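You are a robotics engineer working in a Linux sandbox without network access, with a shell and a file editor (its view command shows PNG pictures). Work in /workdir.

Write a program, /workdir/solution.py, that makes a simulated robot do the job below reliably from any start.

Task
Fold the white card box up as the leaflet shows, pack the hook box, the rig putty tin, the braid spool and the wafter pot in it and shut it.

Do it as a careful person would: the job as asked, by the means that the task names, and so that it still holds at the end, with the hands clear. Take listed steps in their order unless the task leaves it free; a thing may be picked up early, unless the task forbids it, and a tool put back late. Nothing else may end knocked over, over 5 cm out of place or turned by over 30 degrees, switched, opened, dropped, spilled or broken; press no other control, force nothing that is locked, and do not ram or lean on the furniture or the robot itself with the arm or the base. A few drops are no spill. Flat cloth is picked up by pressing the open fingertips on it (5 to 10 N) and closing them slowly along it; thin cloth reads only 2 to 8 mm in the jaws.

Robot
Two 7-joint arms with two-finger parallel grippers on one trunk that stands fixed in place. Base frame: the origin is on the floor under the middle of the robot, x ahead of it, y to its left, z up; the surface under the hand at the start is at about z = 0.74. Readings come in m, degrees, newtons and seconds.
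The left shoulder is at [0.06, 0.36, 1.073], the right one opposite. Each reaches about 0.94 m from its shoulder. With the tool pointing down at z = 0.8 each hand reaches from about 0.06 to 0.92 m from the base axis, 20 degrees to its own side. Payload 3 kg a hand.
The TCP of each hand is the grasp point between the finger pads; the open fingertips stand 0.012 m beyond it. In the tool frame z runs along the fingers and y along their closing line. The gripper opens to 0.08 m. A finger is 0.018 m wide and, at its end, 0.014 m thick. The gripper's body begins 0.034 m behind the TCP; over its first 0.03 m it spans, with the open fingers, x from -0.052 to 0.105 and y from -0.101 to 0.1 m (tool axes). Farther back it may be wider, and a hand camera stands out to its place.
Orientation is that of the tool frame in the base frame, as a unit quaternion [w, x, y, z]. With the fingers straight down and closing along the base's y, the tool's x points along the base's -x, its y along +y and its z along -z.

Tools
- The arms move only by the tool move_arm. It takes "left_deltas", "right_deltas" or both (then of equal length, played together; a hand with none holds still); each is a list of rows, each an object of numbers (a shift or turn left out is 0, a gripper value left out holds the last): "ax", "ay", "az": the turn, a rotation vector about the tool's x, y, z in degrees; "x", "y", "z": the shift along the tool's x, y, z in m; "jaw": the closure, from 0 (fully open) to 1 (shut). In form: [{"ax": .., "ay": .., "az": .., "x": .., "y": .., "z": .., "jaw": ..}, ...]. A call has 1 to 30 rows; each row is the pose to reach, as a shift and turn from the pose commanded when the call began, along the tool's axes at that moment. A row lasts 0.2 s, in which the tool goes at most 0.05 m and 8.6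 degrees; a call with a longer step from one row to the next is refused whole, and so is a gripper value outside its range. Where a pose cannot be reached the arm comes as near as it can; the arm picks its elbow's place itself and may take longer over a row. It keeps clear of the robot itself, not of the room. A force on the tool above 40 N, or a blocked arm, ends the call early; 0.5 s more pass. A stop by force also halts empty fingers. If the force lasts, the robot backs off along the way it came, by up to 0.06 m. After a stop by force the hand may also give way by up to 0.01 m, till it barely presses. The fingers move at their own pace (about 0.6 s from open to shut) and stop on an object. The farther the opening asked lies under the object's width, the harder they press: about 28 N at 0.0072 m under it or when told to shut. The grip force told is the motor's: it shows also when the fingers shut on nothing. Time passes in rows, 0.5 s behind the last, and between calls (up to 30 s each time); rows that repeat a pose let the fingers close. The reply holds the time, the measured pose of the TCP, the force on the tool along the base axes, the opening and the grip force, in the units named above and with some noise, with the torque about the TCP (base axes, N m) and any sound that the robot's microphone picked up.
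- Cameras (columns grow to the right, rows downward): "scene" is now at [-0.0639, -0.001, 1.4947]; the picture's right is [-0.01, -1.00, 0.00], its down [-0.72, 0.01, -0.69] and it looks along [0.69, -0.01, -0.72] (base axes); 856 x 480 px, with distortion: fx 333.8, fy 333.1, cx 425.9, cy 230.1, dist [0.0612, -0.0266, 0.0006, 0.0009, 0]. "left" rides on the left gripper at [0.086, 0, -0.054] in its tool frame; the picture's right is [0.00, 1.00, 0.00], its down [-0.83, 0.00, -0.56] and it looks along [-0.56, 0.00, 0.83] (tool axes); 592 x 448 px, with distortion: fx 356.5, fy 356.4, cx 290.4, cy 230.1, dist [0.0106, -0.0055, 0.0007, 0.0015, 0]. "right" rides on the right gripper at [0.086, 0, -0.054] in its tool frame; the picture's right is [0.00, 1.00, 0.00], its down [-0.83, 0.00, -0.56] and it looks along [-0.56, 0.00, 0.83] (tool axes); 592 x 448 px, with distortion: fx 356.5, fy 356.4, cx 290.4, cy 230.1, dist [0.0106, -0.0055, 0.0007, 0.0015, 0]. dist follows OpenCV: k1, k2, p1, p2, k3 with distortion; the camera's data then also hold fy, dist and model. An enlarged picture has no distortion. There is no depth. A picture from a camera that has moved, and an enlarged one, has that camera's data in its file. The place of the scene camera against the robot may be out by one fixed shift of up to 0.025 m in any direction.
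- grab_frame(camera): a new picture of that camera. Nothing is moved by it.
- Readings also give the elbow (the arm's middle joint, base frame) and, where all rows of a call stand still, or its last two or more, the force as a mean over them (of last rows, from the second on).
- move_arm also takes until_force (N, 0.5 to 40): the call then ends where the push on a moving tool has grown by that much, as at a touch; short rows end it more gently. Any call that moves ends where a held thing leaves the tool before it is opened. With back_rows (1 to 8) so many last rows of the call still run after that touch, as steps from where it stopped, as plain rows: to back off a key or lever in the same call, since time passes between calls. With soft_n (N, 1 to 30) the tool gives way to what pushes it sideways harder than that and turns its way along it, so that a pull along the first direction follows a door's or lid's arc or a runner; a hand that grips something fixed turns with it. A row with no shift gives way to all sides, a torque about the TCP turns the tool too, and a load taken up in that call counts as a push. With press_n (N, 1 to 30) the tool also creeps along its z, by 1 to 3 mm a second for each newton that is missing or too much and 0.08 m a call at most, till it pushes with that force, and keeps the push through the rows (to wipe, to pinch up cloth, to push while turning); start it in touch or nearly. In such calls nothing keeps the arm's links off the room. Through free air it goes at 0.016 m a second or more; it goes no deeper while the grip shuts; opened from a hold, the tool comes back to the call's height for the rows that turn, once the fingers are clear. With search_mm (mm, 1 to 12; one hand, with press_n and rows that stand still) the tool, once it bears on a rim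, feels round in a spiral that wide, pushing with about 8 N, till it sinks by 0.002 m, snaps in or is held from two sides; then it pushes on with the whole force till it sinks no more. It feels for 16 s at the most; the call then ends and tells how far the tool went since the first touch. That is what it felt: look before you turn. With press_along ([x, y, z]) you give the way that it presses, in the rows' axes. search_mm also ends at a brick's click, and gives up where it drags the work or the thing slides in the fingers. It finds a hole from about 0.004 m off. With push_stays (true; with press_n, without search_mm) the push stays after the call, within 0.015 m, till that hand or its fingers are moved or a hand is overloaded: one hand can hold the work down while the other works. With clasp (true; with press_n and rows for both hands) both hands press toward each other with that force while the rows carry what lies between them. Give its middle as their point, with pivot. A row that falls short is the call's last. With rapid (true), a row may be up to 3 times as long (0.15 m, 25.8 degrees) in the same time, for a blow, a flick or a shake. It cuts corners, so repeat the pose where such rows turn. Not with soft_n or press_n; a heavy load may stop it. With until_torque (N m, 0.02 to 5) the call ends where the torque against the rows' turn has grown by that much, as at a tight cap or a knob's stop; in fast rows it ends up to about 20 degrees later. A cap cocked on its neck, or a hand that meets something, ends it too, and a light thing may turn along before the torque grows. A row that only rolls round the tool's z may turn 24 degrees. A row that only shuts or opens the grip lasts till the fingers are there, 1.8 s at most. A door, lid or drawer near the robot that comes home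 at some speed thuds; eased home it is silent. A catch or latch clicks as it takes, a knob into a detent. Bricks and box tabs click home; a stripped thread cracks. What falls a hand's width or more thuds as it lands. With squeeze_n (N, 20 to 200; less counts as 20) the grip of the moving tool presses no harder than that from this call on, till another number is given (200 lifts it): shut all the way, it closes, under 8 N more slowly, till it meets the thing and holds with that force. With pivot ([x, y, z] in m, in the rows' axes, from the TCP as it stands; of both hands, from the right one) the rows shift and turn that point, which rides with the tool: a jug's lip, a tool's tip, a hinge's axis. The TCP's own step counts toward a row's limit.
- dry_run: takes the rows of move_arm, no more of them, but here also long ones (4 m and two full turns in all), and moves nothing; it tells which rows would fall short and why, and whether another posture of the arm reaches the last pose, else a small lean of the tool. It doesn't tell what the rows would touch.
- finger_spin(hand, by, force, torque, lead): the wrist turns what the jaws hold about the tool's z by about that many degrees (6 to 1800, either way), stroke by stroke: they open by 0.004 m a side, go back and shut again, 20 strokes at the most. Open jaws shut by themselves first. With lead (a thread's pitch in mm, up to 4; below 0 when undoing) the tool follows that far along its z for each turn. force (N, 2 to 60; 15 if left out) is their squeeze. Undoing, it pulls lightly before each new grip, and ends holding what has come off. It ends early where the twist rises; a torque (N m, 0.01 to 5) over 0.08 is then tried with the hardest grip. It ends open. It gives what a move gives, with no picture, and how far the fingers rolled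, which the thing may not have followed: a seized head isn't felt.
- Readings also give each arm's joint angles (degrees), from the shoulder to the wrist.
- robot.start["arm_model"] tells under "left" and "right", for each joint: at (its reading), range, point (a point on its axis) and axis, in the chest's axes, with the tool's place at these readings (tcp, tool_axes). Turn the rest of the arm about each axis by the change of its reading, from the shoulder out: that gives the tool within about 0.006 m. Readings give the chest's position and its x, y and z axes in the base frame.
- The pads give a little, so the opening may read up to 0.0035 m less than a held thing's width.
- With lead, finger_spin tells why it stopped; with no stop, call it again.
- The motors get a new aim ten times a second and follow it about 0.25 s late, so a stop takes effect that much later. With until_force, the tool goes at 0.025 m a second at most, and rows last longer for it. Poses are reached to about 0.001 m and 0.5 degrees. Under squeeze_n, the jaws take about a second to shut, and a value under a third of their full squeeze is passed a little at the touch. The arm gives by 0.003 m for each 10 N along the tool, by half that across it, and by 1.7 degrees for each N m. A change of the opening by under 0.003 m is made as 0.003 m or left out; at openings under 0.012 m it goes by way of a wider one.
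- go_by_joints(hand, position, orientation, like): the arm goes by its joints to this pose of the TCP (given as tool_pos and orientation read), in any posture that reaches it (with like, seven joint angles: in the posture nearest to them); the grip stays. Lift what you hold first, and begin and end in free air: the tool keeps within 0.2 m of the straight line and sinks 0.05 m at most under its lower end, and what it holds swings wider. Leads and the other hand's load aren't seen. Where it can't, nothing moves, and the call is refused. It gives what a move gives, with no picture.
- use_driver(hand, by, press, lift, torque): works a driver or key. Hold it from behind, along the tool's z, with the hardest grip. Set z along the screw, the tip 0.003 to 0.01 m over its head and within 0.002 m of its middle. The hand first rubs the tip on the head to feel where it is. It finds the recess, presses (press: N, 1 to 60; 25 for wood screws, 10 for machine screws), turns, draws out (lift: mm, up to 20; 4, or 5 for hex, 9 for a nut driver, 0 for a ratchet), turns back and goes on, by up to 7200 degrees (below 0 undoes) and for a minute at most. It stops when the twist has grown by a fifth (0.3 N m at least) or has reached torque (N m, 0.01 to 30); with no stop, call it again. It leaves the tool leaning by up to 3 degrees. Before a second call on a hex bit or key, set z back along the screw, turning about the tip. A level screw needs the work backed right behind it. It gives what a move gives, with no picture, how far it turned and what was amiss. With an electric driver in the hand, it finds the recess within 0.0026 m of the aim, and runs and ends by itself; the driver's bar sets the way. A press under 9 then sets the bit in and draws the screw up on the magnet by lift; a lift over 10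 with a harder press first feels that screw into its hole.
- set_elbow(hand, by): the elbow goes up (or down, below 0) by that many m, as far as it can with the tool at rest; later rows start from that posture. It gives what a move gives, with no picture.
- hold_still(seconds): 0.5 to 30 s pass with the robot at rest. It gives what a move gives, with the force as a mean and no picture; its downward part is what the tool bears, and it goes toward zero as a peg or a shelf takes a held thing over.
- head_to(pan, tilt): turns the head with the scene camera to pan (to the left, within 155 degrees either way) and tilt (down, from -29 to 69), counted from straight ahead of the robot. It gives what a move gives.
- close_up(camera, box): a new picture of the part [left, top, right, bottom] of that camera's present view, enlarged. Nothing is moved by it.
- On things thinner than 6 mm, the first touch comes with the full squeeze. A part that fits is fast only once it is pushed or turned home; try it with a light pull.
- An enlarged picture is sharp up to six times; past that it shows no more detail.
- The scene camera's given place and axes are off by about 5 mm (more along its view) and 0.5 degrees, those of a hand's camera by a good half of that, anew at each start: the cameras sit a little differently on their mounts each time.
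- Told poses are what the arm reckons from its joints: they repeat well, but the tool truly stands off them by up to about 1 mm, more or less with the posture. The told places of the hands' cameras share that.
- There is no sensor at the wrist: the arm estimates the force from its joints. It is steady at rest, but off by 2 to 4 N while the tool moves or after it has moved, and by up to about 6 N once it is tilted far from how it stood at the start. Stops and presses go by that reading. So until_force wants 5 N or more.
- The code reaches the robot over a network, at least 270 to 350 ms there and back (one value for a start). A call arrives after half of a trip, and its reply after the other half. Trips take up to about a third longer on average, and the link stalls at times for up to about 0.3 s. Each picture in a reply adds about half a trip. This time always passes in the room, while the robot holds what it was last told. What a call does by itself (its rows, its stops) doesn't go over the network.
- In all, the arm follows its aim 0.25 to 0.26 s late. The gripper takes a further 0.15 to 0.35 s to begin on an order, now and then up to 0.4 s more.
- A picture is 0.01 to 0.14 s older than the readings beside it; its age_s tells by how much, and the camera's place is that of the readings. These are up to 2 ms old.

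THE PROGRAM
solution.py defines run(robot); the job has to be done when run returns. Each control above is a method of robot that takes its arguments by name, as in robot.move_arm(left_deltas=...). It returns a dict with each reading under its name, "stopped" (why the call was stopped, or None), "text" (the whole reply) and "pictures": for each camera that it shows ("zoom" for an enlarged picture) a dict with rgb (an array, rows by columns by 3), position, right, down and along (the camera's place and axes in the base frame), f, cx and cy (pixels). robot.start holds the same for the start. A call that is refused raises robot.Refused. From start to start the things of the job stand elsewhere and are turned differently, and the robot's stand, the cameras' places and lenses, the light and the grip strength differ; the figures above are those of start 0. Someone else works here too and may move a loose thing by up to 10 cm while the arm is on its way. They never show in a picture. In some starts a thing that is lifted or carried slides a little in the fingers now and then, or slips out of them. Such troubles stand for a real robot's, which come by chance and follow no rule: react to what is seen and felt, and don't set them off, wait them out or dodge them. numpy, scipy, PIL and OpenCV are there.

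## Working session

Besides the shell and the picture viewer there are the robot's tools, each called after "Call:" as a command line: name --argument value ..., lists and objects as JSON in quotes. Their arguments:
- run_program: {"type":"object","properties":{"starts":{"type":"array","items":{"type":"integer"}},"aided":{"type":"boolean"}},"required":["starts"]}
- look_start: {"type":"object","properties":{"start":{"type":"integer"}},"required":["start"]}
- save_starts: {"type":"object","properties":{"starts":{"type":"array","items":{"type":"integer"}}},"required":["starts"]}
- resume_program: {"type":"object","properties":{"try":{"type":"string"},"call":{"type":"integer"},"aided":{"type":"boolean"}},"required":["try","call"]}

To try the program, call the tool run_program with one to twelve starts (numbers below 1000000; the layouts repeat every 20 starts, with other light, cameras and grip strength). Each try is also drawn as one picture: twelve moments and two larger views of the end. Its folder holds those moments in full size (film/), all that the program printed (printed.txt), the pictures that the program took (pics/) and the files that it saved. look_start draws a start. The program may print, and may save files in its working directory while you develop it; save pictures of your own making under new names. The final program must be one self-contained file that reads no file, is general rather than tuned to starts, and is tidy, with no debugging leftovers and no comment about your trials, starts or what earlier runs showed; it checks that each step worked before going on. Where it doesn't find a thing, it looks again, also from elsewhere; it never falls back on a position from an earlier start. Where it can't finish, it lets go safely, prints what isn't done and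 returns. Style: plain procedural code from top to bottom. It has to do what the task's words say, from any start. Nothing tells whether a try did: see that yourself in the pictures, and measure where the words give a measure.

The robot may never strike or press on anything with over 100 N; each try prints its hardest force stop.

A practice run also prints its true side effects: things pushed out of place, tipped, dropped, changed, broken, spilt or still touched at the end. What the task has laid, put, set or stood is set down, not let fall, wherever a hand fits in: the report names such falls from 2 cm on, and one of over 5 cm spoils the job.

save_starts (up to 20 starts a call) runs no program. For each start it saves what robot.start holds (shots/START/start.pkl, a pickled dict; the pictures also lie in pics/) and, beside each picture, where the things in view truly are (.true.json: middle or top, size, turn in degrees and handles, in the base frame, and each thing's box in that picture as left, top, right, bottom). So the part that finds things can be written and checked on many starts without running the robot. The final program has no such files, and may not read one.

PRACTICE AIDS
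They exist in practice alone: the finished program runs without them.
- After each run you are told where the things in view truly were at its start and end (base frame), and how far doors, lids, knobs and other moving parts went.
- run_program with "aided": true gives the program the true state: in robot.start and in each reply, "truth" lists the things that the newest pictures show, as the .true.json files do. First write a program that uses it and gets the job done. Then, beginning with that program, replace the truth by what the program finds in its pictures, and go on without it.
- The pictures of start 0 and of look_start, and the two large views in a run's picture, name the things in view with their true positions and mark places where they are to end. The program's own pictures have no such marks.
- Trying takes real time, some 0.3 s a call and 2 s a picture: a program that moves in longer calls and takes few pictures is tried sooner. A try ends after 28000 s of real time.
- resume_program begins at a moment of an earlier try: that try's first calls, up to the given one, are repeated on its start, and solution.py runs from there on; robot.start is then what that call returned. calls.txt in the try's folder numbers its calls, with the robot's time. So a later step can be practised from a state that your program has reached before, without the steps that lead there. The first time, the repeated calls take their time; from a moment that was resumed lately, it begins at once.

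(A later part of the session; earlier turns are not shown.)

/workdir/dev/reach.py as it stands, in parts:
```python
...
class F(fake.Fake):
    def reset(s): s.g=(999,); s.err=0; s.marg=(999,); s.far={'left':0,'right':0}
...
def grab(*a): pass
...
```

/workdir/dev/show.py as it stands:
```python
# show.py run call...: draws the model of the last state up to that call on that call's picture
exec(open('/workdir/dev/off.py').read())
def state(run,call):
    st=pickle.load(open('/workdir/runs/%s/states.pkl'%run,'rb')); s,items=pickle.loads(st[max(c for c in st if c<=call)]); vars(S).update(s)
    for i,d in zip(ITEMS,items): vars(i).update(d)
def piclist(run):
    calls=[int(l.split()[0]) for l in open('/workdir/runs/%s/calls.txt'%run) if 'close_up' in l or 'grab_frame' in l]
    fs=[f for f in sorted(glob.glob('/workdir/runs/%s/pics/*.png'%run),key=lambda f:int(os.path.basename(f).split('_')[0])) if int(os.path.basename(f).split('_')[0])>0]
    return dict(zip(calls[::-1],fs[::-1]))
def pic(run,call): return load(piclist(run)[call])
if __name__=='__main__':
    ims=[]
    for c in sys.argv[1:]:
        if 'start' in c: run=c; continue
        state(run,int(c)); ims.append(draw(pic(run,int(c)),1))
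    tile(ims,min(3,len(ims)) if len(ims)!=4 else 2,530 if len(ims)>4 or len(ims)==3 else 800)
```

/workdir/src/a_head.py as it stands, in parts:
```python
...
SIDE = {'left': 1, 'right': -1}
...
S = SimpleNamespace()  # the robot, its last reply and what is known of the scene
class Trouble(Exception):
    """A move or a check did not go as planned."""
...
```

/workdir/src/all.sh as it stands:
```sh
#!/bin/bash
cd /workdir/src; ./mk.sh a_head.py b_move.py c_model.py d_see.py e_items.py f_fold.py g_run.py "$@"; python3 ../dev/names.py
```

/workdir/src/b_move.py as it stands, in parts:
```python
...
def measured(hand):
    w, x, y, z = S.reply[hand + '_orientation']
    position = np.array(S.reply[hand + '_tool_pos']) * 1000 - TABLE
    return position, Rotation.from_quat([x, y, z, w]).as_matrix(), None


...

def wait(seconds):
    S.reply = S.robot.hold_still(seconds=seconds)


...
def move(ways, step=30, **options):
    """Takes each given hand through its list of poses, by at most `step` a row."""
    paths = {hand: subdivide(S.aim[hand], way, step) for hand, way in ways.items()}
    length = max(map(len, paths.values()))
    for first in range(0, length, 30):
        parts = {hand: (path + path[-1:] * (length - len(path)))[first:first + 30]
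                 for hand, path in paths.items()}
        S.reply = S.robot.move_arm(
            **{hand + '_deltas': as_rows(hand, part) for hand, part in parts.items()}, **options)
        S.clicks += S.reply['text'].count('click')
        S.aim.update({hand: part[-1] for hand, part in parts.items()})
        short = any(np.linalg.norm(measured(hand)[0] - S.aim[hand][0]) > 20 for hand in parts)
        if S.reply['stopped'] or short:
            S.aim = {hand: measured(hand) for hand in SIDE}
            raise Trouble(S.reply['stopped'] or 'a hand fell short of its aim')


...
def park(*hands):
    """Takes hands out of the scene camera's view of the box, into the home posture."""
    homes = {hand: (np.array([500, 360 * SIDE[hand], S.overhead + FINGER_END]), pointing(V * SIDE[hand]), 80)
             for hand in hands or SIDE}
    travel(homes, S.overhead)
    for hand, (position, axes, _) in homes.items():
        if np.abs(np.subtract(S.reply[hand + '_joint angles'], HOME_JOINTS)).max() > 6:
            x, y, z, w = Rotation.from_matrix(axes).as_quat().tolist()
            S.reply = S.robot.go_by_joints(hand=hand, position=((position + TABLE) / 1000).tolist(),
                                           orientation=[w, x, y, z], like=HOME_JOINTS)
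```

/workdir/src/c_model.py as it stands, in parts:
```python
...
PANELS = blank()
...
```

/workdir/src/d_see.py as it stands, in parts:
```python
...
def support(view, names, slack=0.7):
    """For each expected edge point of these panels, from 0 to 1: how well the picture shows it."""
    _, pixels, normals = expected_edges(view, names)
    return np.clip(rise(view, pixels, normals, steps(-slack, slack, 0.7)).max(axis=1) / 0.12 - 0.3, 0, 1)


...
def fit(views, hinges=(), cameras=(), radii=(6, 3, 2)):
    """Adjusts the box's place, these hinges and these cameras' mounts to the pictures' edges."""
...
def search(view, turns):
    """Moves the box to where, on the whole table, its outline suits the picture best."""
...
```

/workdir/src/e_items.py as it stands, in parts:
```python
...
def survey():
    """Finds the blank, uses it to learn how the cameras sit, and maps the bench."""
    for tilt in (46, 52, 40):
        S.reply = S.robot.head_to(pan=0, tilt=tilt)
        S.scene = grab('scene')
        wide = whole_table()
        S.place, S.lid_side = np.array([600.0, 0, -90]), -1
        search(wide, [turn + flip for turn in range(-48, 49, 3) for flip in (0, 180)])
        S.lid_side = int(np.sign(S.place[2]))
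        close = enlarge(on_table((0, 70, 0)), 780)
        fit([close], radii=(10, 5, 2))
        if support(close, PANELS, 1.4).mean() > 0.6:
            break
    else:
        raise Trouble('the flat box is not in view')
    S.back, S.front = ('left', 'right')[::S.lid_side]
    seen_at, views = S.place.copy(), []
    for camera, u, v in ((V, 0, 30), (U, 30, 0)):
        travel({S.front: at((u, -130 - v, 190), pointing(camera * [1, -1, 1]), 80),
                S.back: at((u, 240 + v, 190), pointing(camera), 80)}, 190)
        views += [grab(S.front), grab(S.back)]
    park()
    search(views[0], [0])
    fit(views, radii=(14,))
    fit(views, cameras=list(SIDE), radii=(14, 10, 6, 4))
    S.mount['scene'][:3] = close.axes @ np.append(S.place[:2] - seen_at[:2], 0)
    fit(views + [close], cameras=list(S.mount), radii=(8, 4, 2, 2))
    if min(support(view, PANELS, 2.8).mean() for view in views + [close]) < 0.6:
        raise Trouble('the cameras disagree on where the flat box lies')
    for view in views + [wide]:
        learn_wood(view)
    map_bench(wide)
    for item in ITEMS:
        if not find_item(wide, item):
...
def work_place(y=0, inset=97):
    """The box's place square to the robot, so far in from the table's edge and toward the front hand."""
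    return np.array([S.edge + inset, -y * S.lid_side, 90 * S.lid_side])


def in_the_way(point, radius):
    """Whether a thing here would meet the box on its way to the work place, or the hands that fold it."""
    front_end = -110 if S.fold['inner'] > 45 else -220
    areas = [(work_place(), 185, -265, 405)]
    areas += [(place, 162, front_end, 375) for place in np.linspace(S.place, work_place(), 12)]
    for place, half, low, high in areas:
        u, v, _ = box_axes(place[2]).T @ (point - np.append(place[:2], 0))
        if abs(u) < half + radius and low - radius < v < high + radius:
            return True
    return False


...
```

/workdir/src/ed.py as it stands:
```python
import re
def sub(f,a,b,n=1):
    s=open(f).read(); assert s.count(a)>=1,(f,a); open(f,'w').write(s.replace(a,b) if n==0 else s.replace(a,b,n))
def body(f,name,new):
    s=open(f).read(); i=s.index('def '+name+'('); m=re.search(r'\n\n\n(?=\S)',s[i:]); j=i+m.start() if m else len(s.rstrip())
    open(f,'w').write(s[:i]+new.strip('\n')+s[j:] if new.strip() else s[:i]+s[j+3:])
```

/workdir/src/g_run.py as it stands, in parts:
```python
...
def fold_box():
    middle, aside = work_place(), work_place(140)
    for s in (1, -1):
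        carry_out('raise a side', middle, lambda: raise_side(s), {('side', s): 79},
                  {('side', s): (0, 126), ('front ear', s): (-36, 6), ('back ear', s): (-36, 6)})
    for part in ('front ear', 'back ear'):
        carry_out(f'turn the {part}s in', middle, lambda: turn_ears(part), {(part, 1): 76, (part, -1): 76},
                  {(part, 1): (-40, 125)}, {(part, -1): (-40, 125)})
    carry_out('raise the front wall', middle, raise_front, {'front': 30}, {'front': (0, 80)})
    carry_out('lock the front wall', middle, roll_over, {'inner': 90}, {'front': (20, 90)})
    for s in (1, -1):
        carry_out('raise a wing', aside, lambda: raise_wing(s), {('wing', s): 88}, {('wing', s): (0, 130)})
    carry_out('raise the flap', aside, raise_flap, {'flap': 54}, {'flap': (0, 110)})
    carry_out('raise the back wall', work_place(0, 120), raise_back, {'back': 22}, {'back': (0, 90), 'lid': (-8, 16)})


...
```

View /tmp/m.png

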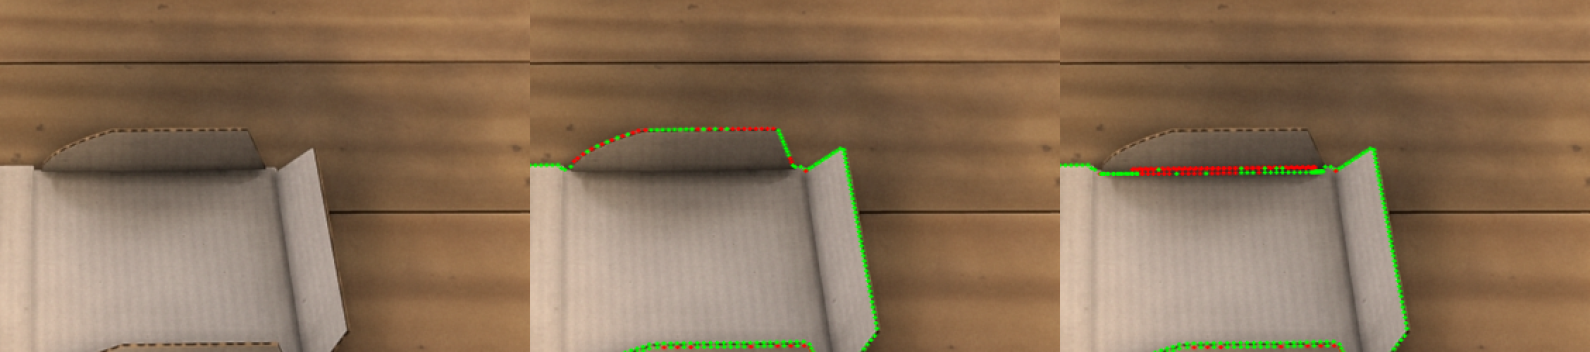

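```bash
cd /workdir; awk -F'[][]' '$2>=290 && $2<=375' runs/073_start102/log.txt | cut -c1-190; grep -E "click_tabs|astride" runs/073_start10[25]/log.txt | cut -c20-170
```

```text
[290] LOOK t=731 [492.5  -0.6 -89.5] err [ 0.5 -0.6  0.5] sup 0.94 back=29 lid=-0 flap=62 be+=86 w+=93 be-=86 w-=95
[293] item stays_put right hook box (array([ 614.1, -476.2]), 76) err (array([1.1, 2.8]), 'dz 0', 'yaw 0')
[294]   pick_up<put_in L [-118.  477.   26.] F[1. 1. 1.] o80  back=30
[295] item stays_put right hook box (array([ 614.1, -474.2]), 76) err (array([1.1, 4.8]), 'dz 0', 'yaw 0')
[296]   pick_up<put_in L [-118.  477.    7.] F[-1. -0. -1.] o80  
[297]   set_gap<pick_up L [-118.  477.    7.] F[-1.  0. -1.] o49  
[299] TEXT heard: thud
[299] TEXT stopped in row 7 (right hand): the held thing left the tool; the commanded pose is now the measured one
[299]   put_in<pack_items L [-160.  291.  135.] F[0. 3. 0.] o0  
[299] TROUBLE stopped in row 7 (right hand): the held thing left the tool; the commanded pose 
[300]   set_gap<back_off L [-160.  291.  135.] F[0. 3. 0.] o24  
[301]   back_off<back_off L [-160.  291.  175.] F[-1.  3. -1.] o24  
[305] LOOK t=760 [492.5  -0.6 -89.5] err [ 0.5 -0.6  0.5] sup 0.94 back=29 lid=0 flap=62 be+=86 w+=93 be-=86 w-=95
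[308] item stays_put right hook box (array([ 656. , -326.2]), 94) err (array([1. , 0.8]), 'dz 0', 'yaw 0')
[311] item stays_put right hook box (array([ 654. , -327.3]), 94) err (array([-1. , -0.3]), 'dz 0', 'yaw 0')
[312]   pick_up<put_in L [-158.  328.   26.] F[-2.  2. -0.] o80  
[313] item stays_put right hook box (array([ 653. , -327.3]), 94) err (array([-2. , -0.3]), 'dz 0', 'yaw 0')
[314]   pick_up<put_in L [-159.  329.    7.] F[ 1.  1. -0.] o80  
[315]   set_gap<pick_up L [-159.  329.    7.] F[ 1.  1. -1.] o69  
[317]   set_down<put_aside L [-236.  329.   22.] F[ 0.  2. -0.] o69  
[318]   set_down<put_aside L [-236.  329.    7.] F[-0.  0.  0.] o69  
[319]   set_gap<set_down L [-236.  329.    7.] F[-0.  0.  0.] o76  
[320]   set_down<put_aside L [-236.  329.   77.] F[ 1.  0. -2.] o76  
[321] item set_down right hook box (array([ 731.7, -327.3]), 94) err (array([-0.3, -0.3]), 'dz 0', 'yaw 0')
[325] LOOK t=800 [492.5  -0.6 -89.5] err [ 0.5 -0.6  0.5] sup 0.95 back=29 lid=0 flap=61 be+=86 w+=93 be-=86 w-=95
[328] item stays_put right hook box (array([ 732.8, -325.3]), 94) err (array([0.8, 1.7]), 'dz 0', 'yaw 0')
[329]   pick_up<put_in L [-237.  326.   26.] F[-0.  2.  1.] o80  
[330] item stays_put right hook box (array([ 732.8, -326.3]), 94) err (array([0.8, 0.7]), 'dz 0', 'yaw 0')
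[331]   pick_up<put_in L [-237.  327.    7.] F[ 0. -0.  0.] o80  
[332]   set_gap<pick_up L [-237.  327.    7.] F[ 0. -0.  0.] o49  
[334]   put_in<pack_items L [37. 39. 72.] F[-1.  3. -1.] o49  
[335] confirm right 116 0.83 put_in
[335] item put_in right hook box (array([455.5, -36.5]), 90) err (array([-0.5,  5.5]), 'dz 0', 'yaw -1')
[336]   set_down<put_in L [37. 41. 25.] F[-1. -0. -0.] o49  
[337]   set_down<put_in L [37. 41. 10.] F[ 1. -0.  3.] o49  
[338]   set_gap<set_down L [37. 41. 10.] F[ 1. -1.  2.] o56  
[339]   set_down<put_in L [37. 40. 80.] F[-0.  2. -3.] o56  
[340] item set_down right hook box (array([455.5, -42.5]), 90) err (array([-0.5,  1.5]), 'dz 0', 'yaw -1')
[344] LOOK t=840 [492.7  -0.6 -89.5] err [ 0.7 -0.6  0.5] sup 0.92 back=29 lid=1 flap=62 be+=86 w+=93 be-=86 w-=95
[347] item stays_put right rig putty tin (array([ 499.4, -455.2]), 114) err (array([-0.6,  1.8]), 'dz 0', 'yaw 0')
[348]   pick_up<put_in L [ -2. 454.  26.] F[0. 1. 0.] o80  
[349] item stays_put right rig putty tin (array([ 499.4, -455.2]), 114) err (array([-0.6,  1.8]), 'dz 0', 'yaw 0')
[350]   pick_up<put_in L [ -3. 455.   7.] F[ 0. -0.  0.] o80  
[351]   set_gap<pick_up L [ -2. 455.   7.] F[0. 0. 0.] o39  
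[352] TEXT heard: thud
[352] TEXT stopped in row 6 (right hand): the held thing left the tool; the commanded pose is now the measured one
[352] TROUBLE stopped in row 6 (right hand): the held thing left the tool; the commanded pose 
[353]   set_gap<back_off L [ -7. 455. 134.] F[-1.  4. -0.] o24  
[354]   back_off<back_off L [ -7. 455. 174.] F[-0.  2. -3.] o24  
[358] LOOK t=864 [492.7  -0.6 -89.5] err [ 0.7 -0.6  0.5] sup 0.92 back=29 lid=1 flap=61 be+=86 w+=93 be-=86 w-=96
[361] item stays_put right rig putty tin (array([ 496.4, -459.2]), 84) err (array([0.4, 1.8]), 'dz 0', 'yaw 0')
[362]   pick_up<put_in L [  0. 459.  26.] F[-1. -0. -0.] o80  
[363] item stays_put right rig putty tin (array([ 496.4, -458.2]), 84) err (array([0.4, 2.8]), 'dz 0', 'yaw 0')
[364]   pick_up<put_in L [  1. 459.   7.] F[-0.  2.  0.] o80  
[365]   set_gap<pick_up L [  1. 459.   7.] F[-0.  2.  0.] o39  
[367]   put_in<pack_items L [ 37. -39.  72.] F[-0.  2. -2.] o39  
[368] confirm right 70 0.56 put_in
[368] item put_in right rig putty tin (array([455.5,  41.5]), 90) err (array([-0.5,  5.5]), 'dz 0', 'yaw -1')
[369]   set_down<put_in L [ 36. -38.  25.] F[ 1.  1. -1.] o39  
[370]   set_down<put_in L [ 36. -37.  10.] F[1. 0. 0.] o39  
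[371]   set_gap<set_down L [ 36. -37.  10.] F[1. 0. 1.] o46  
[372]   set_down<put_in L [ 37. -38.  80.] F[ 1.  1. -2.] o46  
[373] item set_down right rig putty tin (array([456.5,  36.5]), 90) err (array([0.5, 2.5]), 'dz 0', 'yaw -1')
og.txt:[193]   astride<click_tabs F [ -0. -86.  18.] F[2. 2. 3.] o9 L [  3. 201.  25.] F[ 0.  2. -2.] o80  fron=90 top=72 inne=108
og.txt:[194]   astride<click_tabs F [ -0. -86.  18.] F[ 1.  3. -0.] o16 L [  3. 201.  25.] F[ 0.  2. -2.] o80  inne=106
og.txt:[195]   astride<click_tabs F [ -0. -86.  18.] F[ 1.  3. -0.] o9 L [  3. 201.  25.] F[ 0.  2. -2.] o80  
og.txt:[196]   astride<click_tabs F [ -1. -86.  11.] F[ 4. -4. 23.] o10 L [  4. 201.  25.] F[ 0.  2. -2.] o80  top=81 inne=99
og.txt:[197]   astride<click_tabs F [ -2. -85.  10.] F[ 3. -0. 18.] o16 L [  4. 201.  25.] F[ 0.  2. -2.] o80  top=84 inne=96
og.txt:[198]   astride<click_tabs F [ -1. -86.  17.] F[ 2.  0. -2.] o16 L [  3. 201.  25.] F[ 0.  2. -2.] o80  
og.txt:[199]   set_gap<click_tabs F [ -1. -86.  17.] F[ 2.  0. -2.] o30 L [  3. 201.  25.] F[ 0.  2. -2.] o80  
og.txt:[200]   click_tabs<roll_over F [  0. -85.  77.] F[ 1.  1. -1.] o30 L [  4. 201.  25.] F[ 1.  2. -1.] o80  
og.txt:[202]   astride<click_tabs F [ -0. -86.  17.] F[ 1. -1.  1.] o9 L [  3. 201.  25.] F[ 1. -1.  1.] o80 box[1 3 0] fron=90 top=69 inne=111
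og.txt:[203]   astride<click_tabs F [ -0. -86.  17.] F[ 1. -1.  0.] o17 L [  3. 201.  25.] F[ 1. -1.  1.] o80  top=63 inne=105
og.txt:[204]   astride<click_tabs F [ -0. -86.  17.] F[ 1. -0.  0.] o9 L [  3. 201.  25.] F[ 1. -1.  1.] o80 box[1 3 0] top=66 inne=114
og.txt:[205]   astride<click_tabs F [ -1. -85.  11.] F[ 3. -5. 23.] o10 L [  4. 201.  25.] F[ 1. -1.  1.] o80 box[1 3 0] top=78 inne=101
og.txt:[206]   astride<click_tabs F [ -1. -84.  10.] F[ 2. -3. 18.] o16 L [  4. 201.  25.] F[ 1. -1.  1.] o80 box[1 3 0] top=81 inne=98
og.txt:[207]   astride<click_tabs F [ -0. -86.  17.] F[ 1. -2. -1.] o16 L [  3. 201.  25.] F[ 1. -1.  1.] o80 box[1 3 0] 
og.txt:[208]   set_gap<click_tabs F [ -0. -86.  17.] F[ 1. -2. -1.] o30 L [  3. 201.  25.] F[ 1. -1.  1.] o80 box[1 3 0] 
og.txt:[209]   click_tabs<roll_over F [  0. -86.  77.] F[-0. -3. -2.] o30 L [  3. 201.  25.] F[ 1. -1.  1.] o80 box[1 3 0] 
```

```bash
cd /workdir/src; python3 - <<'E'
from ed import *
sub('e_items.py',"        fit([close], radii=(10, 5, 2))\n","        S.mount['scene'] = np.zeros(6)\n        fit([close], cameras=['scene'], radii=(12, 8, 4, 2))\n")
sub('e_items.py',"S.mount['scene'][:3] = close.axes @","S.mount['scene'][:3] += close.axes @")
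sub('e_items.py',"        S.scene = grab('scene')\n","        S.scene, S.mount['scene'] = grab('scene'), np.zeros(6)\n")
sub('e_items.py',"        S.mount['scene'] = np.zeros(6)\n        fit(","        fit(")
sub('b_move.py',"""        short = any(np.linalg.norm(measured(hand)[0] - S.aim[hand][0]) > 20 for hand in parts)
        if S.reply['stopped'] or short:
            S.aim = {hand: measured(hand) for hand in SIDE}
            raise Trouble(S.reply['stopped'] or 'a hand fell short of its aim')
""","""        if S.reply['stopped']:
            S.aim = {hand: measured(hand) for hand in SIDE}
            raise Trouble(S.reply['stopped'])
        for hand in parts:
            if off_aim(hand) > (3 if hand + ' hand out of reach' in S.reply['text'] else 20):
                S.aim[hand] = measured(hand)
                raise Trouble(f'the {hand} hand fell short of its aim')
""")
sub('b_move.py',"def wait(seconds):","def off_aim(hand):\n    return np.linalg.norm(measured(hand)[0] - S.aim[hand][0])\n\n\ndef wait(seconds):")
sub('b_move.py',"HOME_JOINTS)).max() > 6:","HOME_JOINTS)).max() > 6 or off_aim(hand) > 2:")
sub('g_run.py',"middle, aside = work_place(), work_place(140)","middle, aside = first_place(), work_place(140)")
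sub('g_run.py',"(0, 126)","(0, 112)")
sub('g_run.py',"(0, 130)","(0, 112)")
sub('e_items.py',"def in_the_way(point, radius):",'''def first_place():
    """Where folding begins: on a distant table, so far aside that the front hand reaches beyond the box."""
    return work_place(np.interp(S.edge, (480, 520), (0, 80)))


def in_the_way(point, radius):''')
sub('e_items.py',"""    areas = [(work_place(), 185, -265, 405)]
    areas += [(place, 162, front_end, 375) for place in np.linspace(S.place, work_place(), 12)]""",
"""    areas = [(work_place(), 185, -265, 405), (first_place(), 185, -265, 0)]
    areas += [(place, 162, front_end, 375) for place in np.linspace(S.place, first_place(), 12)]""")
E
cat > /tmp/t2.py <<'E'
exec(open('/workdir/dev/show.py').read().split("if __name__")[0])
for run in ('073_start101','073_start102','073_start105','073_start107','070_start0','070_start4'):
    P=piclist(run); ks=sorted(P)
    reset(); wide=pic(run,ks[1]); close=pic(run,ks[2])
    search(wide, [turn + flip for turn in range(-48, 49, 3) for flip in (0, 180)]); p=S.place.copy()
    S.lid_side=int(np.sign(S.place[2]))
    fit([close], cameras=['scene'], radii=(12, 8, 4, 2)); print(run,p,S.place,S.mount['scene'],support(close,PANELS,1.4).mean(),end=' ')
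    if '101' not in run: state(run,30); print(S.mount['scene'],S.edge,S.leaflet.min(0),S.leaflet.max(0))
    print()
E
python3 /tmp/t2.py; ./all.sh x_debug.py
```

```text
073_start101 [698.  30. -84.] [681.32  34.07 -84.52] [-0.03  6.07  6.41  0.39  0.19 -0.17] 0.9933021 
073_start102 [638.  81. -93.] [637.28  70.14 -92.22] [-0.23 -2.2  -2.28  0.07 -0.53  0.22] 0.99482125 [ 15.45   8.32 -12.55   0.08  -0.61   0.13] 371.8214569536424 [ 778. -183.] [1150.  357.]

073_start105 [ 635.   63. -105.] [ 639.75   62.53 -105.37] [-0.02 -1.93 -1.95 -0.09  0.02 -0.02] 0.9946861 [14.29 -3.63 -0.31 -0.09 -0.23 -0.27] 422.0948093220339 [ 862. -336.] [1150.  165.]

073_start107 [713. -36. -96.] [696.74 -40.25 -94.27] [-0.03 -0.98 -1.01  0.51 -0.27  0.24] 0.98877895 [  8.09 -11.52   9.14   0.51  -0.66  -0.16] 516.3980929678188 [ 904. -306.] [1150.  165.]

070_start0 [ 623.   18. -102.] [ 614.39   16.44 -102.99] [-0.01  5.86  6.19  0.07 -0.13  0.12] 0.99594116 [-16.07   7.22   4.89   0.07  -0.21   0.05] 371.82359952324197 [ 841. -315.] [1150.  204.]

070_start4 [ 581. -162.   90.] [ 583.89 -161.75   91.08] [-0.02 -6.25 -6.51  0.1   0.02 -0.02] 0.9964329 [  0.75   8.69 -20.93   0.1    0.05   0.  ] 371.818831942789 [ 784. -417.] [1150.   87.]

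undefined main run
unused ['__doc__']
```

Call:
run_program --starts '[101,107,110,115]' --aided true

```text
start 101: the program ran to its end; ended at 1015 s after 408 calls; force stops 0; side effects: none; picture: runs/075_start101/film.png
truly, at the start (base frame, m): white card box middle [0.696, 0.026, 0.742], turned -174.0 degrees; hook box middle [0.572, -0.419, 0.749], turned -23.0 degrees; white card box inside top [0.696, 0.025, 0.743], turned -174.0 degrees; rig putty tin middle [0.489, -0.194, 0.749], turned 59.0 degrees; braid spool middle [0.75, 0.387, 0.749], turned 116.0 degrees; wafter pot middle [0.502, 0.24, 0.753], turned -125.0 degrees; white card box right front ear middle [0.562, 0.131, 0.741], turned to 0.0 degrees (shut 90.0, open 0.0); white card box right lid wing middle [0.607, -0.218, 0.741], turned to 0.0 degrees (shut 90.0, open 0.0); white card box lid middle [0.719, -0.204, 0.741], turned to 0.0 degrees (shut 90.0, open 0.0); white card box inner wall middle [0.678, 0.203, 0.742], turned to 0.0 degrees (shut 90.0, open 0.0); white card box lid flap middle [0.729, -0.312, 0.741], turned to 0.0 degrees (shut 90.0, open 0.0); white card box wall top middle [0.681, 0.174, 0.742], turned to 0.0 degrees (shut 90.0, open 0.0); white card box front wall middle [0.684, 0.144, 0.742], turned to 0.0 degrees (shut 90.0, open 0.0); white card box right back ear middle [0.585, -0.103, 0.742], turned to 0.0 degrees (shut 90.0, open 0.0); white card box back wall middle [0.707, -0.091, 0.741], turned to -0.0 degrees (shut 90.0, open 0.0); white card box right side middle [0.573, 0.014, 0.742], turned to -0.0 degrees (shut 90.0, open 0.0)
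truly, at the end (base frame, m): white card box middle [0.542, 0.011, 0.741], turned -180.0 degrees; hook box middle [0.507, -0.031, 0.752], turned 1.0 degrees; rig putty tin middle [0.507, 0.047, 0.752], turned 0.0 degrees; braid spool middle [0.578, 0.047, 0.752], turned 101.0 degrees; wafter pot middle [0.579, -0.029, 0.756], turned -141.0 degrees; white card box wall top middle [0.542, 0.099, 0.795], turned to 82.3 degrees (shut 90.0, open 0.0); white card box front wall middle [0.542, 0.103, 0.768], turned to 89.5 degrees (shut 90.0, open 0.0); white card box inner wall middle [0.542, 0.095, 0.769], turned to 96.9 degrees (shut 90.0, open 0.0); white card box lid flap middle [0.542, 0.091, 0.766], turned to 86.2 degrees (shut 90.0, open 0.0); white card box back wall middle [0.542, -0.082, 0.768], turned to 88.4 degrees (shut 90.0, open 0.0); white card box right back ear middle [0.475, -0.078, 0.768], turned to 89.5 degrees (shut 90.0, open 0.0); white card box left back ear middle [0.609, -0.078, 0.768], turned to 89.5 degrees (shut 90.0, open 0.0); white card box lid middle [0.542, 0.004, 0.791], turned to 93.7 degrees (shut 90.0, open 0.0); white card box right side middle [0.445, 0.011, 0.768], turned to 89.6 degrees (shut 90.0, open 0.0); white card box right lid wing middle [0.452, 0.007, 0.77], turned to 95.1 degrees (shut 90.0, open 0.0); white card box left side middle [0.638, 0.011, 0.768], turned to 89.9 degrees (shut 90.0, open 0.0)
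truly, parts that move: white card box right front ear turns from 90 (shut) to 0 (open) degrees: 0 at the start, -51 to 146 on the way, 89.6 at the end; white card box right lid wing turns from 90 (shut) to 0 (open) degrees: 0 at the start, 0 to 161 on the way, 95.1 at the end; white card box lid turns from 90 (shut) to 0 (open) degrees: 0 at the start, -0.5 to 93.7 on the way, 93.7 at the end; white card box inner wall turns from 90 (shut) to 0 (open) degrees: 0 at the start, 0 to 106.3 on the way, 96.9 at the end; white card box lid flap turns from 90 (shut) to 0 (open) degrees: 0 at the start, 0 to 122.1 on the way, 86.2 at the end; white card box wall top turns from 90 (shut) to 0 (open) degrees: 0 at the start, -0.1 to 84.7 on the way, 82.3 at the end; white card box front wall turns from 90 (shut) to 0 (open) degrees: 0 at the start, -0.4 to 91.2 on the way, 89.5 at the end; white card box right back ear turns from 90 (shut) to 0 (open) degrees: 0 at the start, -50.9 to 146 on the way, 89.5 at the end
Trying again: stopped in row 7 (right hand): the held thing left the tool; the commanded pose is now the measured one
The box is folded, packed and shut.

start 107: the program ran to its end; ended at 1056 s after 418 calls; force stops 0; side effects: none; picture: runs/075_start107/film.png
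truly, at the start (base frame, m): white card box middle [0.71, -0.056, 0.741], turned 175.0 degrees; hook box middle [0.894, -0.478, 0.749], turned -29.0 degrees; white card box inside top [0.71, -0.057, 0.743], turned 175.0 degrees; rig putty tin middle [0.696, -0.529, 0.749], turned -94.0 degrees; braid spool middle [0.693, 0.208, 0.749], turned 33.0 degrees; wafter pot middle [0.696, 0.353, 0.753], turned -48.0 degrees; white card box right lid wing middle [0.579, -0.281, 0.741], turned to 0.0 degrees (shut 90.0, open 0.0); white card box right back ear middle [0.578, -0.163, 0.741], turned to 0.0 degrees (shut 90.0, open 0.0); white card box lid middle [0.691, -0.286, 0.741], turned to 0.0 degrees (shut 90.0, open 0.0); white card box right front ear middle [0.596, 0.071, 0.741], turned to -0.0 degrees (shut 90.0, open 0.0); white card box back wall middle [0.7, -0.174, 0.741], turned to -0.0 degrees (shut 90.0, open 0.0); white card box lid flap middle [0.683, -0.394, 0.741], turned to 0.0 degrees (shut 90.0, open 0.0); white card box right side middle [0.587, -0.046, 0.741], turned to 0.0 degrees (shut 90.0, open 0.0); white card box inner wall middle [0.724, 0.121, 0.741], turned to -0.0 degrees (shut 90.0, open 0.0); white card box wall top middle [0.722, 0.092, 0.741], turned to -0.0 degrees (shut 90.0, open 0.0); white card box front wall middle [0.719, 0.062, 0.741], turned to -0.0 degrees (shut 90.0, open 0.0)
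truly, at the end (base frame, m): white card box middle [0.638, 0.007, 0.741], turned -180.0 degrees; hook box middle [0.602, -0.036, 0.752], turned 0.0 degrees; rig putty tin middle [0.602, 0.043, 0.752], turned 0.0 degrees; braid spool middle [0.673, 0.043, 0.752], turned 18.0 degrees; wafter pot middle [0.675, -0.032, 0.756], turned -62.0 degrees; white card box wall top middle [0.637, 0.096, 0.795], turned to 87.6 degrees (shut 90.0, open 0.0); white card box right back ear middle [0.571, -0.082, 0.768], turned to 89.5 degrees (shut 90.0, open 0.0); white card box front wall middle [0.637, 0.099, 0.768], turned to 89.5 degrees (shut 90.0, open 0.0); white card box inner wall middle [0.637, 0.092, 0.769], turned to 91.6 degrees (shut 90.0, open 0.0); white card box lid flap middle [0.637, 0.088, 0.767], turned to 87.1 degrees (shut 90.0, open 0.0); white card box back wall middle [0.638, -0.085, 0.768], turned to 89.0 degrees (shut 90.0, open 0.0); white card box left back ear middle [0.706, -0.081, 0.768], turned to 89.6 degrees (shut 90.0, open 0.0); white card box right side middle [0.541, 0.006, 0.768], turned to 89.5 degrees (shut 90.0, open 0.0); white card box right lid wing middle [0.548, 0.003, 0.771], turned to 95.1 degrees (shut 90.0, open 0.0); white card box lid middle [0.638, 0.001, 0.792], turned to 92.9 degrees (shut 90.0, open 0.0)
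truly, parts that move: white card box right lid wing turns from 90 (shut) to 0 (open) degrees: 0 at the start, 0 to 160.8 on the way, 95.1 at the end; white card box right back ear turns from 90 (shut) to 0 (open) degrees: 0 at the start, -39.9 to 145.8 on the way, 89.5 at the end; white card box lid turns from 90 (shut) to 0 (open) degrees: 0 at the start, 0 to 92.9 on the way, 92.9 at the end; white card box right front ear turns from 90 (shut) to 0 (open) degrees: -0 at the start, -40 to 145.7 on the way, 89.6 at the end; white card box back wall turns from 90 (shut) to 0 (open) degrees: -0 at the start, -0.8 to 90.5 on the way, 89 at the end; white card box lid flap turns from 90 (shut) to 0 (open) degrees: 0 at the start, 0 to 118.8 on the way, 87.1 at the end; white card box right side turns from 90 (shut) to 0 (open) degrees: 0 at the start, 0 to 149.8 on the way, 89.5 at the end; white card box inner wall turns from 90 (shut) to 0 (open) degrees: -0 at the start, -0 to 116.9 on the way, 91.6 at the end
The box is folded, packed and shut.

start 110: the program ran to its end; ended at 1145 s after 452 calls; force stops 5, the hardest at 44 N; side effects: none; picture: runs/075_start110/film.png
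truly, at the start (base frame, m): white card box middle [0.558, -0.105, 0.741], turned -177.0 degrees; hook box middle [0.434, -0.446, 0.749], turned -9.0 degrees; white card box inside top [0.558, -0.107, 0.743], turned -177.0 degrees; rig putty tin middle [0.701, -0.541, 0.749], turned -156.0 degrees; braid spool middle [0.478, 0.182, 0.749], turned -112.0 degrees; wafter pot middle [0.736, 0.302, 0.753], turned -78.0 degrees; white card box right back ear middle [0.442, -0.23, 0.741], turned to 0.0 degrees (shut 90.0, open 0.0); white card box right lid wing middle [0.459, -0.346, 0.741], turned to 0.0 degrees (shut 90.0, open 0.0); white card box back wall middle [0.565, -0.223, 0.741], turned to -0.0 degrees (shut 90.0, open 0.0); white card box lid middle [0.571, -0.336, 0.741], turned to 0.0 degrees (shut 90.0, open 0.0); white card box right side middle [0.435, -0.112, 0.741], turned to 0.0 degrees (shut 90.0, open 0.0); white card box lid flap middle [0.577, -0.444, 0.741], turned to 0.0 degrees (shut 90.0, open 0.0); white card box inner wall middle [0.547, 0.072, 0.741], turned to 0.0 degrees (shut 90.0, open 0.0); white card box left lid wing middle [0.684, -0.333, 0.741], turned to 0.0 degrees (shut 90.0, open 0.0); white card box left back ear middle [0.687, -0.215, 0.741], turned to 0.0 degrees (shut 90.0, open 0.0); white card box wall top middle [0.549, 0.043, 0.741], turned to -0.0 degrees (shut 90.0, open 0.0)
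truly, at the end (base frame, m): white card box middle [0.489, 0.014, 0.741], turned -180.0 degrees; hook box middle [0.45, -0.029, 0.752], turned 1.0 degrees; white card box inside top [0.489, 0.012, 0.743], turned -180.0 degrees; rig putty tin middle [0.451, 0.05, 0.752], turned -179.0 degrees; braid spool middle [0.524, 0.052, 0.752], turned -126.0 degrees; wafter pot middle [0.525, -0.026, 0.756], turned -93.0 degrees; white card box lid flap middle [0.49, -0.109, 0.969], turned to 50.6 degrees (shut 90.0, open 0.0); white card box lid middle [0.49, -0.119, 0.868], turned to 37.3 degrees (shut 90.0, open 0.0); white card box left lid wing middle [0.581, -0.098, 0.873], turned to 90.6 degrees (shut 90.0, open 0.0); white card box right lid wing middle [0.398, -0.099, 0.873], turned to 91.7 degrees (shut 90.0, open 0.0); white card box wall top middle [0.488, 0.103, 0.795], turned to 86.6 degrees (shut 90.0, open 0.0); white card box front wall middle [0.488, 0.106, 0.768], turned to 89.5 degrees (shut 90.0, open 0.0); white card box inner wall middle [0.488, 0.099, 0.769], turned to 92.6 degrees (shut 90.0, open 0.0); white card box back wall middle [0.489, -0.095, 0.761], turned to 48.5 degrees (shut 90.0, open 0.0); white card box left back ear middle [0.557, -0.075, 0.768], turned to 87.0 degrees (shut 90.0, open 0.0); white card box right back ear middle [0.422, -0.076, 0.768], turned to 86.6 degrees (shut 90.0, open 0.0)
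truly, parts that move: white card box right back ear turns from 90 (shut) to 0 (open) degrees: 0 at the start, -40.6 to 145.9 on the way, 86.6 at the end; white card box right lid wing turns from 90 (shut) to 0 (open) degrees: 0 at the start, 0 to 160.8 on the way, 91.7 at the end; white card box back wall turns from 90 (shut) to 0 (open) degrees: -0 at the start, -0.3 to 90.5 on the way, 48.5 at the end; white card box lid turns from 90 (shut) to 0 (open) degrees: 0 at the start, -0.5 to 67.9 on the way, 37.3 at the end; white card box right side turns from 90 (shut) to 0 (open) degrees: 0 at the start, 0 to 149.9 on the way, 89.1 at the end; white card box lid flap turns from 90 (shut) to 0 (open) degrees: 0 at the start, 0 to 105.9 on the way, 50.6 at the end; white card box inner wall turns from 90 (shut) to 0 (open) degrees: 0 at the start, 0 to 109.6 on the way, 92.6 at the end; white card box left lid wing turns from 90 (shut) to 0 (open) degrees: 0 at the start, 0 to 159 on the way, 90.6 at the end
Trying again: stopped in row 11 (right hand): the force on the tool passed its limit at 42 N (the readings are from after the stop); the commanded pose is now the measured one
Trying again: stopped in row 25 (right hand): the force on the tool passed its limit at 43 N (the readings are from after the stop); the commanded pose is now the measured one
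Trying again: stopped in row 24 (right hand): the force on the tool passed its limit at 43 N (the readings are from after the stop); the commanded pose is now the measured one
Trying again: stopped in row 24 (right hand): the force on the tool passed its limit at 43 N (the readings are from after the stop); the commanded pose is now the measured one
Trying again: stopped in row 24 (right hand): the force on the tool passed its limit at 44 N (the readings are from after the stop); the commanded pose is now the measured one
Not done: shutting the lid (could not shut the lid).
Trying again: could not shut the lid

start 115: the program ran to its end; ended at 1038 s after 424 calls; force stops 0; side effects: none; picture: runs/075_start115/film.png
truly, at the start (base frame, m): white card box middle [0.666, 0.019, 0.741], turned 156.0 degrees; hook box middle [0.76, -0.453, 0.749], turned 46.0 degrees; white card box inside top [0.665, 0.017, 0.743], turned 156.0 degrees; rig putty tin middle [0.537, -0.412, 0.749], turned -135.0 degrees; braid spool middle [0.7, 0.292, 0.749], turned 28.0 degrees; wafter pot middle [0.869, 0.335, 0.753], turned 56.0 degrees; white card box left lid wing middle [0.675, -0.242, 0.741], turned to 0.0 degrees (shut 90.0, open 0.0); white card box lid middle [0.573, -0.193, 0.741], turned to 0.0 degrees (shut 90.0, open 0.0); white card box lid flap middle [0.529, -0.292, 0.741], turned to 0.0 degrees (shut 90.0, open 0.0); white card box back wall middle [0.618, -0.09, 0.741], turned to -0.0 degrees (shut 90.0, open 0.0); white card box left back ear middle [0.731, -0.138, 0.741], turned to 0.0 degrees (shut 90.0, open 0.0); white card box right lid wing middle [0.468, -0.151, 0.741], turned to 0.0 degrees (shut 90.0, open 0.0); white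 card box right side middle [0.553, 0.068, 0.741], turned to 0.0 degrees (shut 90.0, open 0.0); white card box right front ear middle [0.601, 0.176, 0.741], turned to -0.0 degrees (shut 90.0, open 0.0); white card box right back ear middle [0.506, -0.04, 0.741], turned to 0.0 degrees (shut 90.0, open 0.0); white card box left side middle [0.779, -0.031, 0.741], turned to 0.0 degrees (shut 90.0, open 0.0)
truly, at the end (base frame, m): white card box middle [0.545, 0.006, 0.741], turned -179.0 degrees; hook box middle [0.508, -0.038, 0.752], turned 1.0 degrees; rig putty tin middle [0.508, 0.041, 0.752], turned -179.0 degrees; braid spool middle [0.58, 0.041, 0.752], turned -32.0 degrees; wafter pot middle [0.582, -0.033, 0.756], turned 42.0 degrees; white card box wall top middle [0.544, 0.095, 0.795], turned to 84.7 degrees (shut 90.0, open 0.0); white card box front wall middle [0.544, 0.098, 0.768], turned to 89.5 degrees (shut 90.0, open 0.0); white card box inner wall middle [0.544, 0.091, 0.769], turned to 94.5 degrees (shut 90.0, open 0.0); white card box back wall middle [0.546, -0.087, 0.768], turned to 87.7 degrees (shut 90.0, open 0.0); white card box right back ear middle [0.479, -0.083, 0.768], turned to 89.6 degrees (shut 90.0, open 0.0); white card box lid flap middle [0.544, 0.086, 0.767], turned to 85.7 degrees (shut 90.0, open 0.0); white card box left back ear middle [0.613, -0.081, 0.768], turned to 89.5 degrees (shut 90.0, open 0.0); white card box lid middle [0.545, -0.001, 0.792], turned to 94.1 degrees (shut 90.0, open 0.0); white card box right side middle [0.448, 0.005, 0.768], turned to 89.6 degrees (shut 90.0, open 0.0); white card box right lid wing middle [0.454, 0.001, 0.771], turned to 93.8 degrees (shut 90.0, open 0.0)
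truly, parts that move: white card box left lid wing turns from 90 (shut) to 0 (open) degrees: 0 at the start, 0 to 158.1 on the way, 93.4 at the end; white card box lid turns from 90 (shut) to 0 (open) degrees: 0 at the start, -0.7 to 94.1 on the way, 94.1 at the end; white card box lid flap turns from 90 (shut) to 0 (open) degrees: 0 at the start, 0 to 108.3 on the way, 85.7 at the end; white card box back wall turns from 90 (shut) to 0 (open) degrees: -0 at the start, -0.9 to 90.5 on the way, 87.7 at the end; white card box left back ear turns from 90 (shut) to 0 (open) degrees: 0 at the start, -28.3 to 146.4 on the way, 89.5 at the end; white card box right lid wing turns from 90 (shut) to 0 (open) degrees: 0 at the start, 0 to 160 on the way, 93.8 at the end; white card box right side turns from 90 (shut) to 0 (open) degrees: 0 at the start, 0 to 152.3 on the way, 89.6 at the end; white card box right front ear turns from 90 (shut) to 0 (open) degrees: -0 at the start, -49.6 to 146.2 on the way, 89.6 at the end
Trying again: stopped in row 4 (right hand): the held thing left the tool; the commanded pose is now the measured one
Trying again: stopped in row 5 (left hand): the held thing left the tool; the commanded pose is now the measured one
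The box is folded, packed and shut.
```

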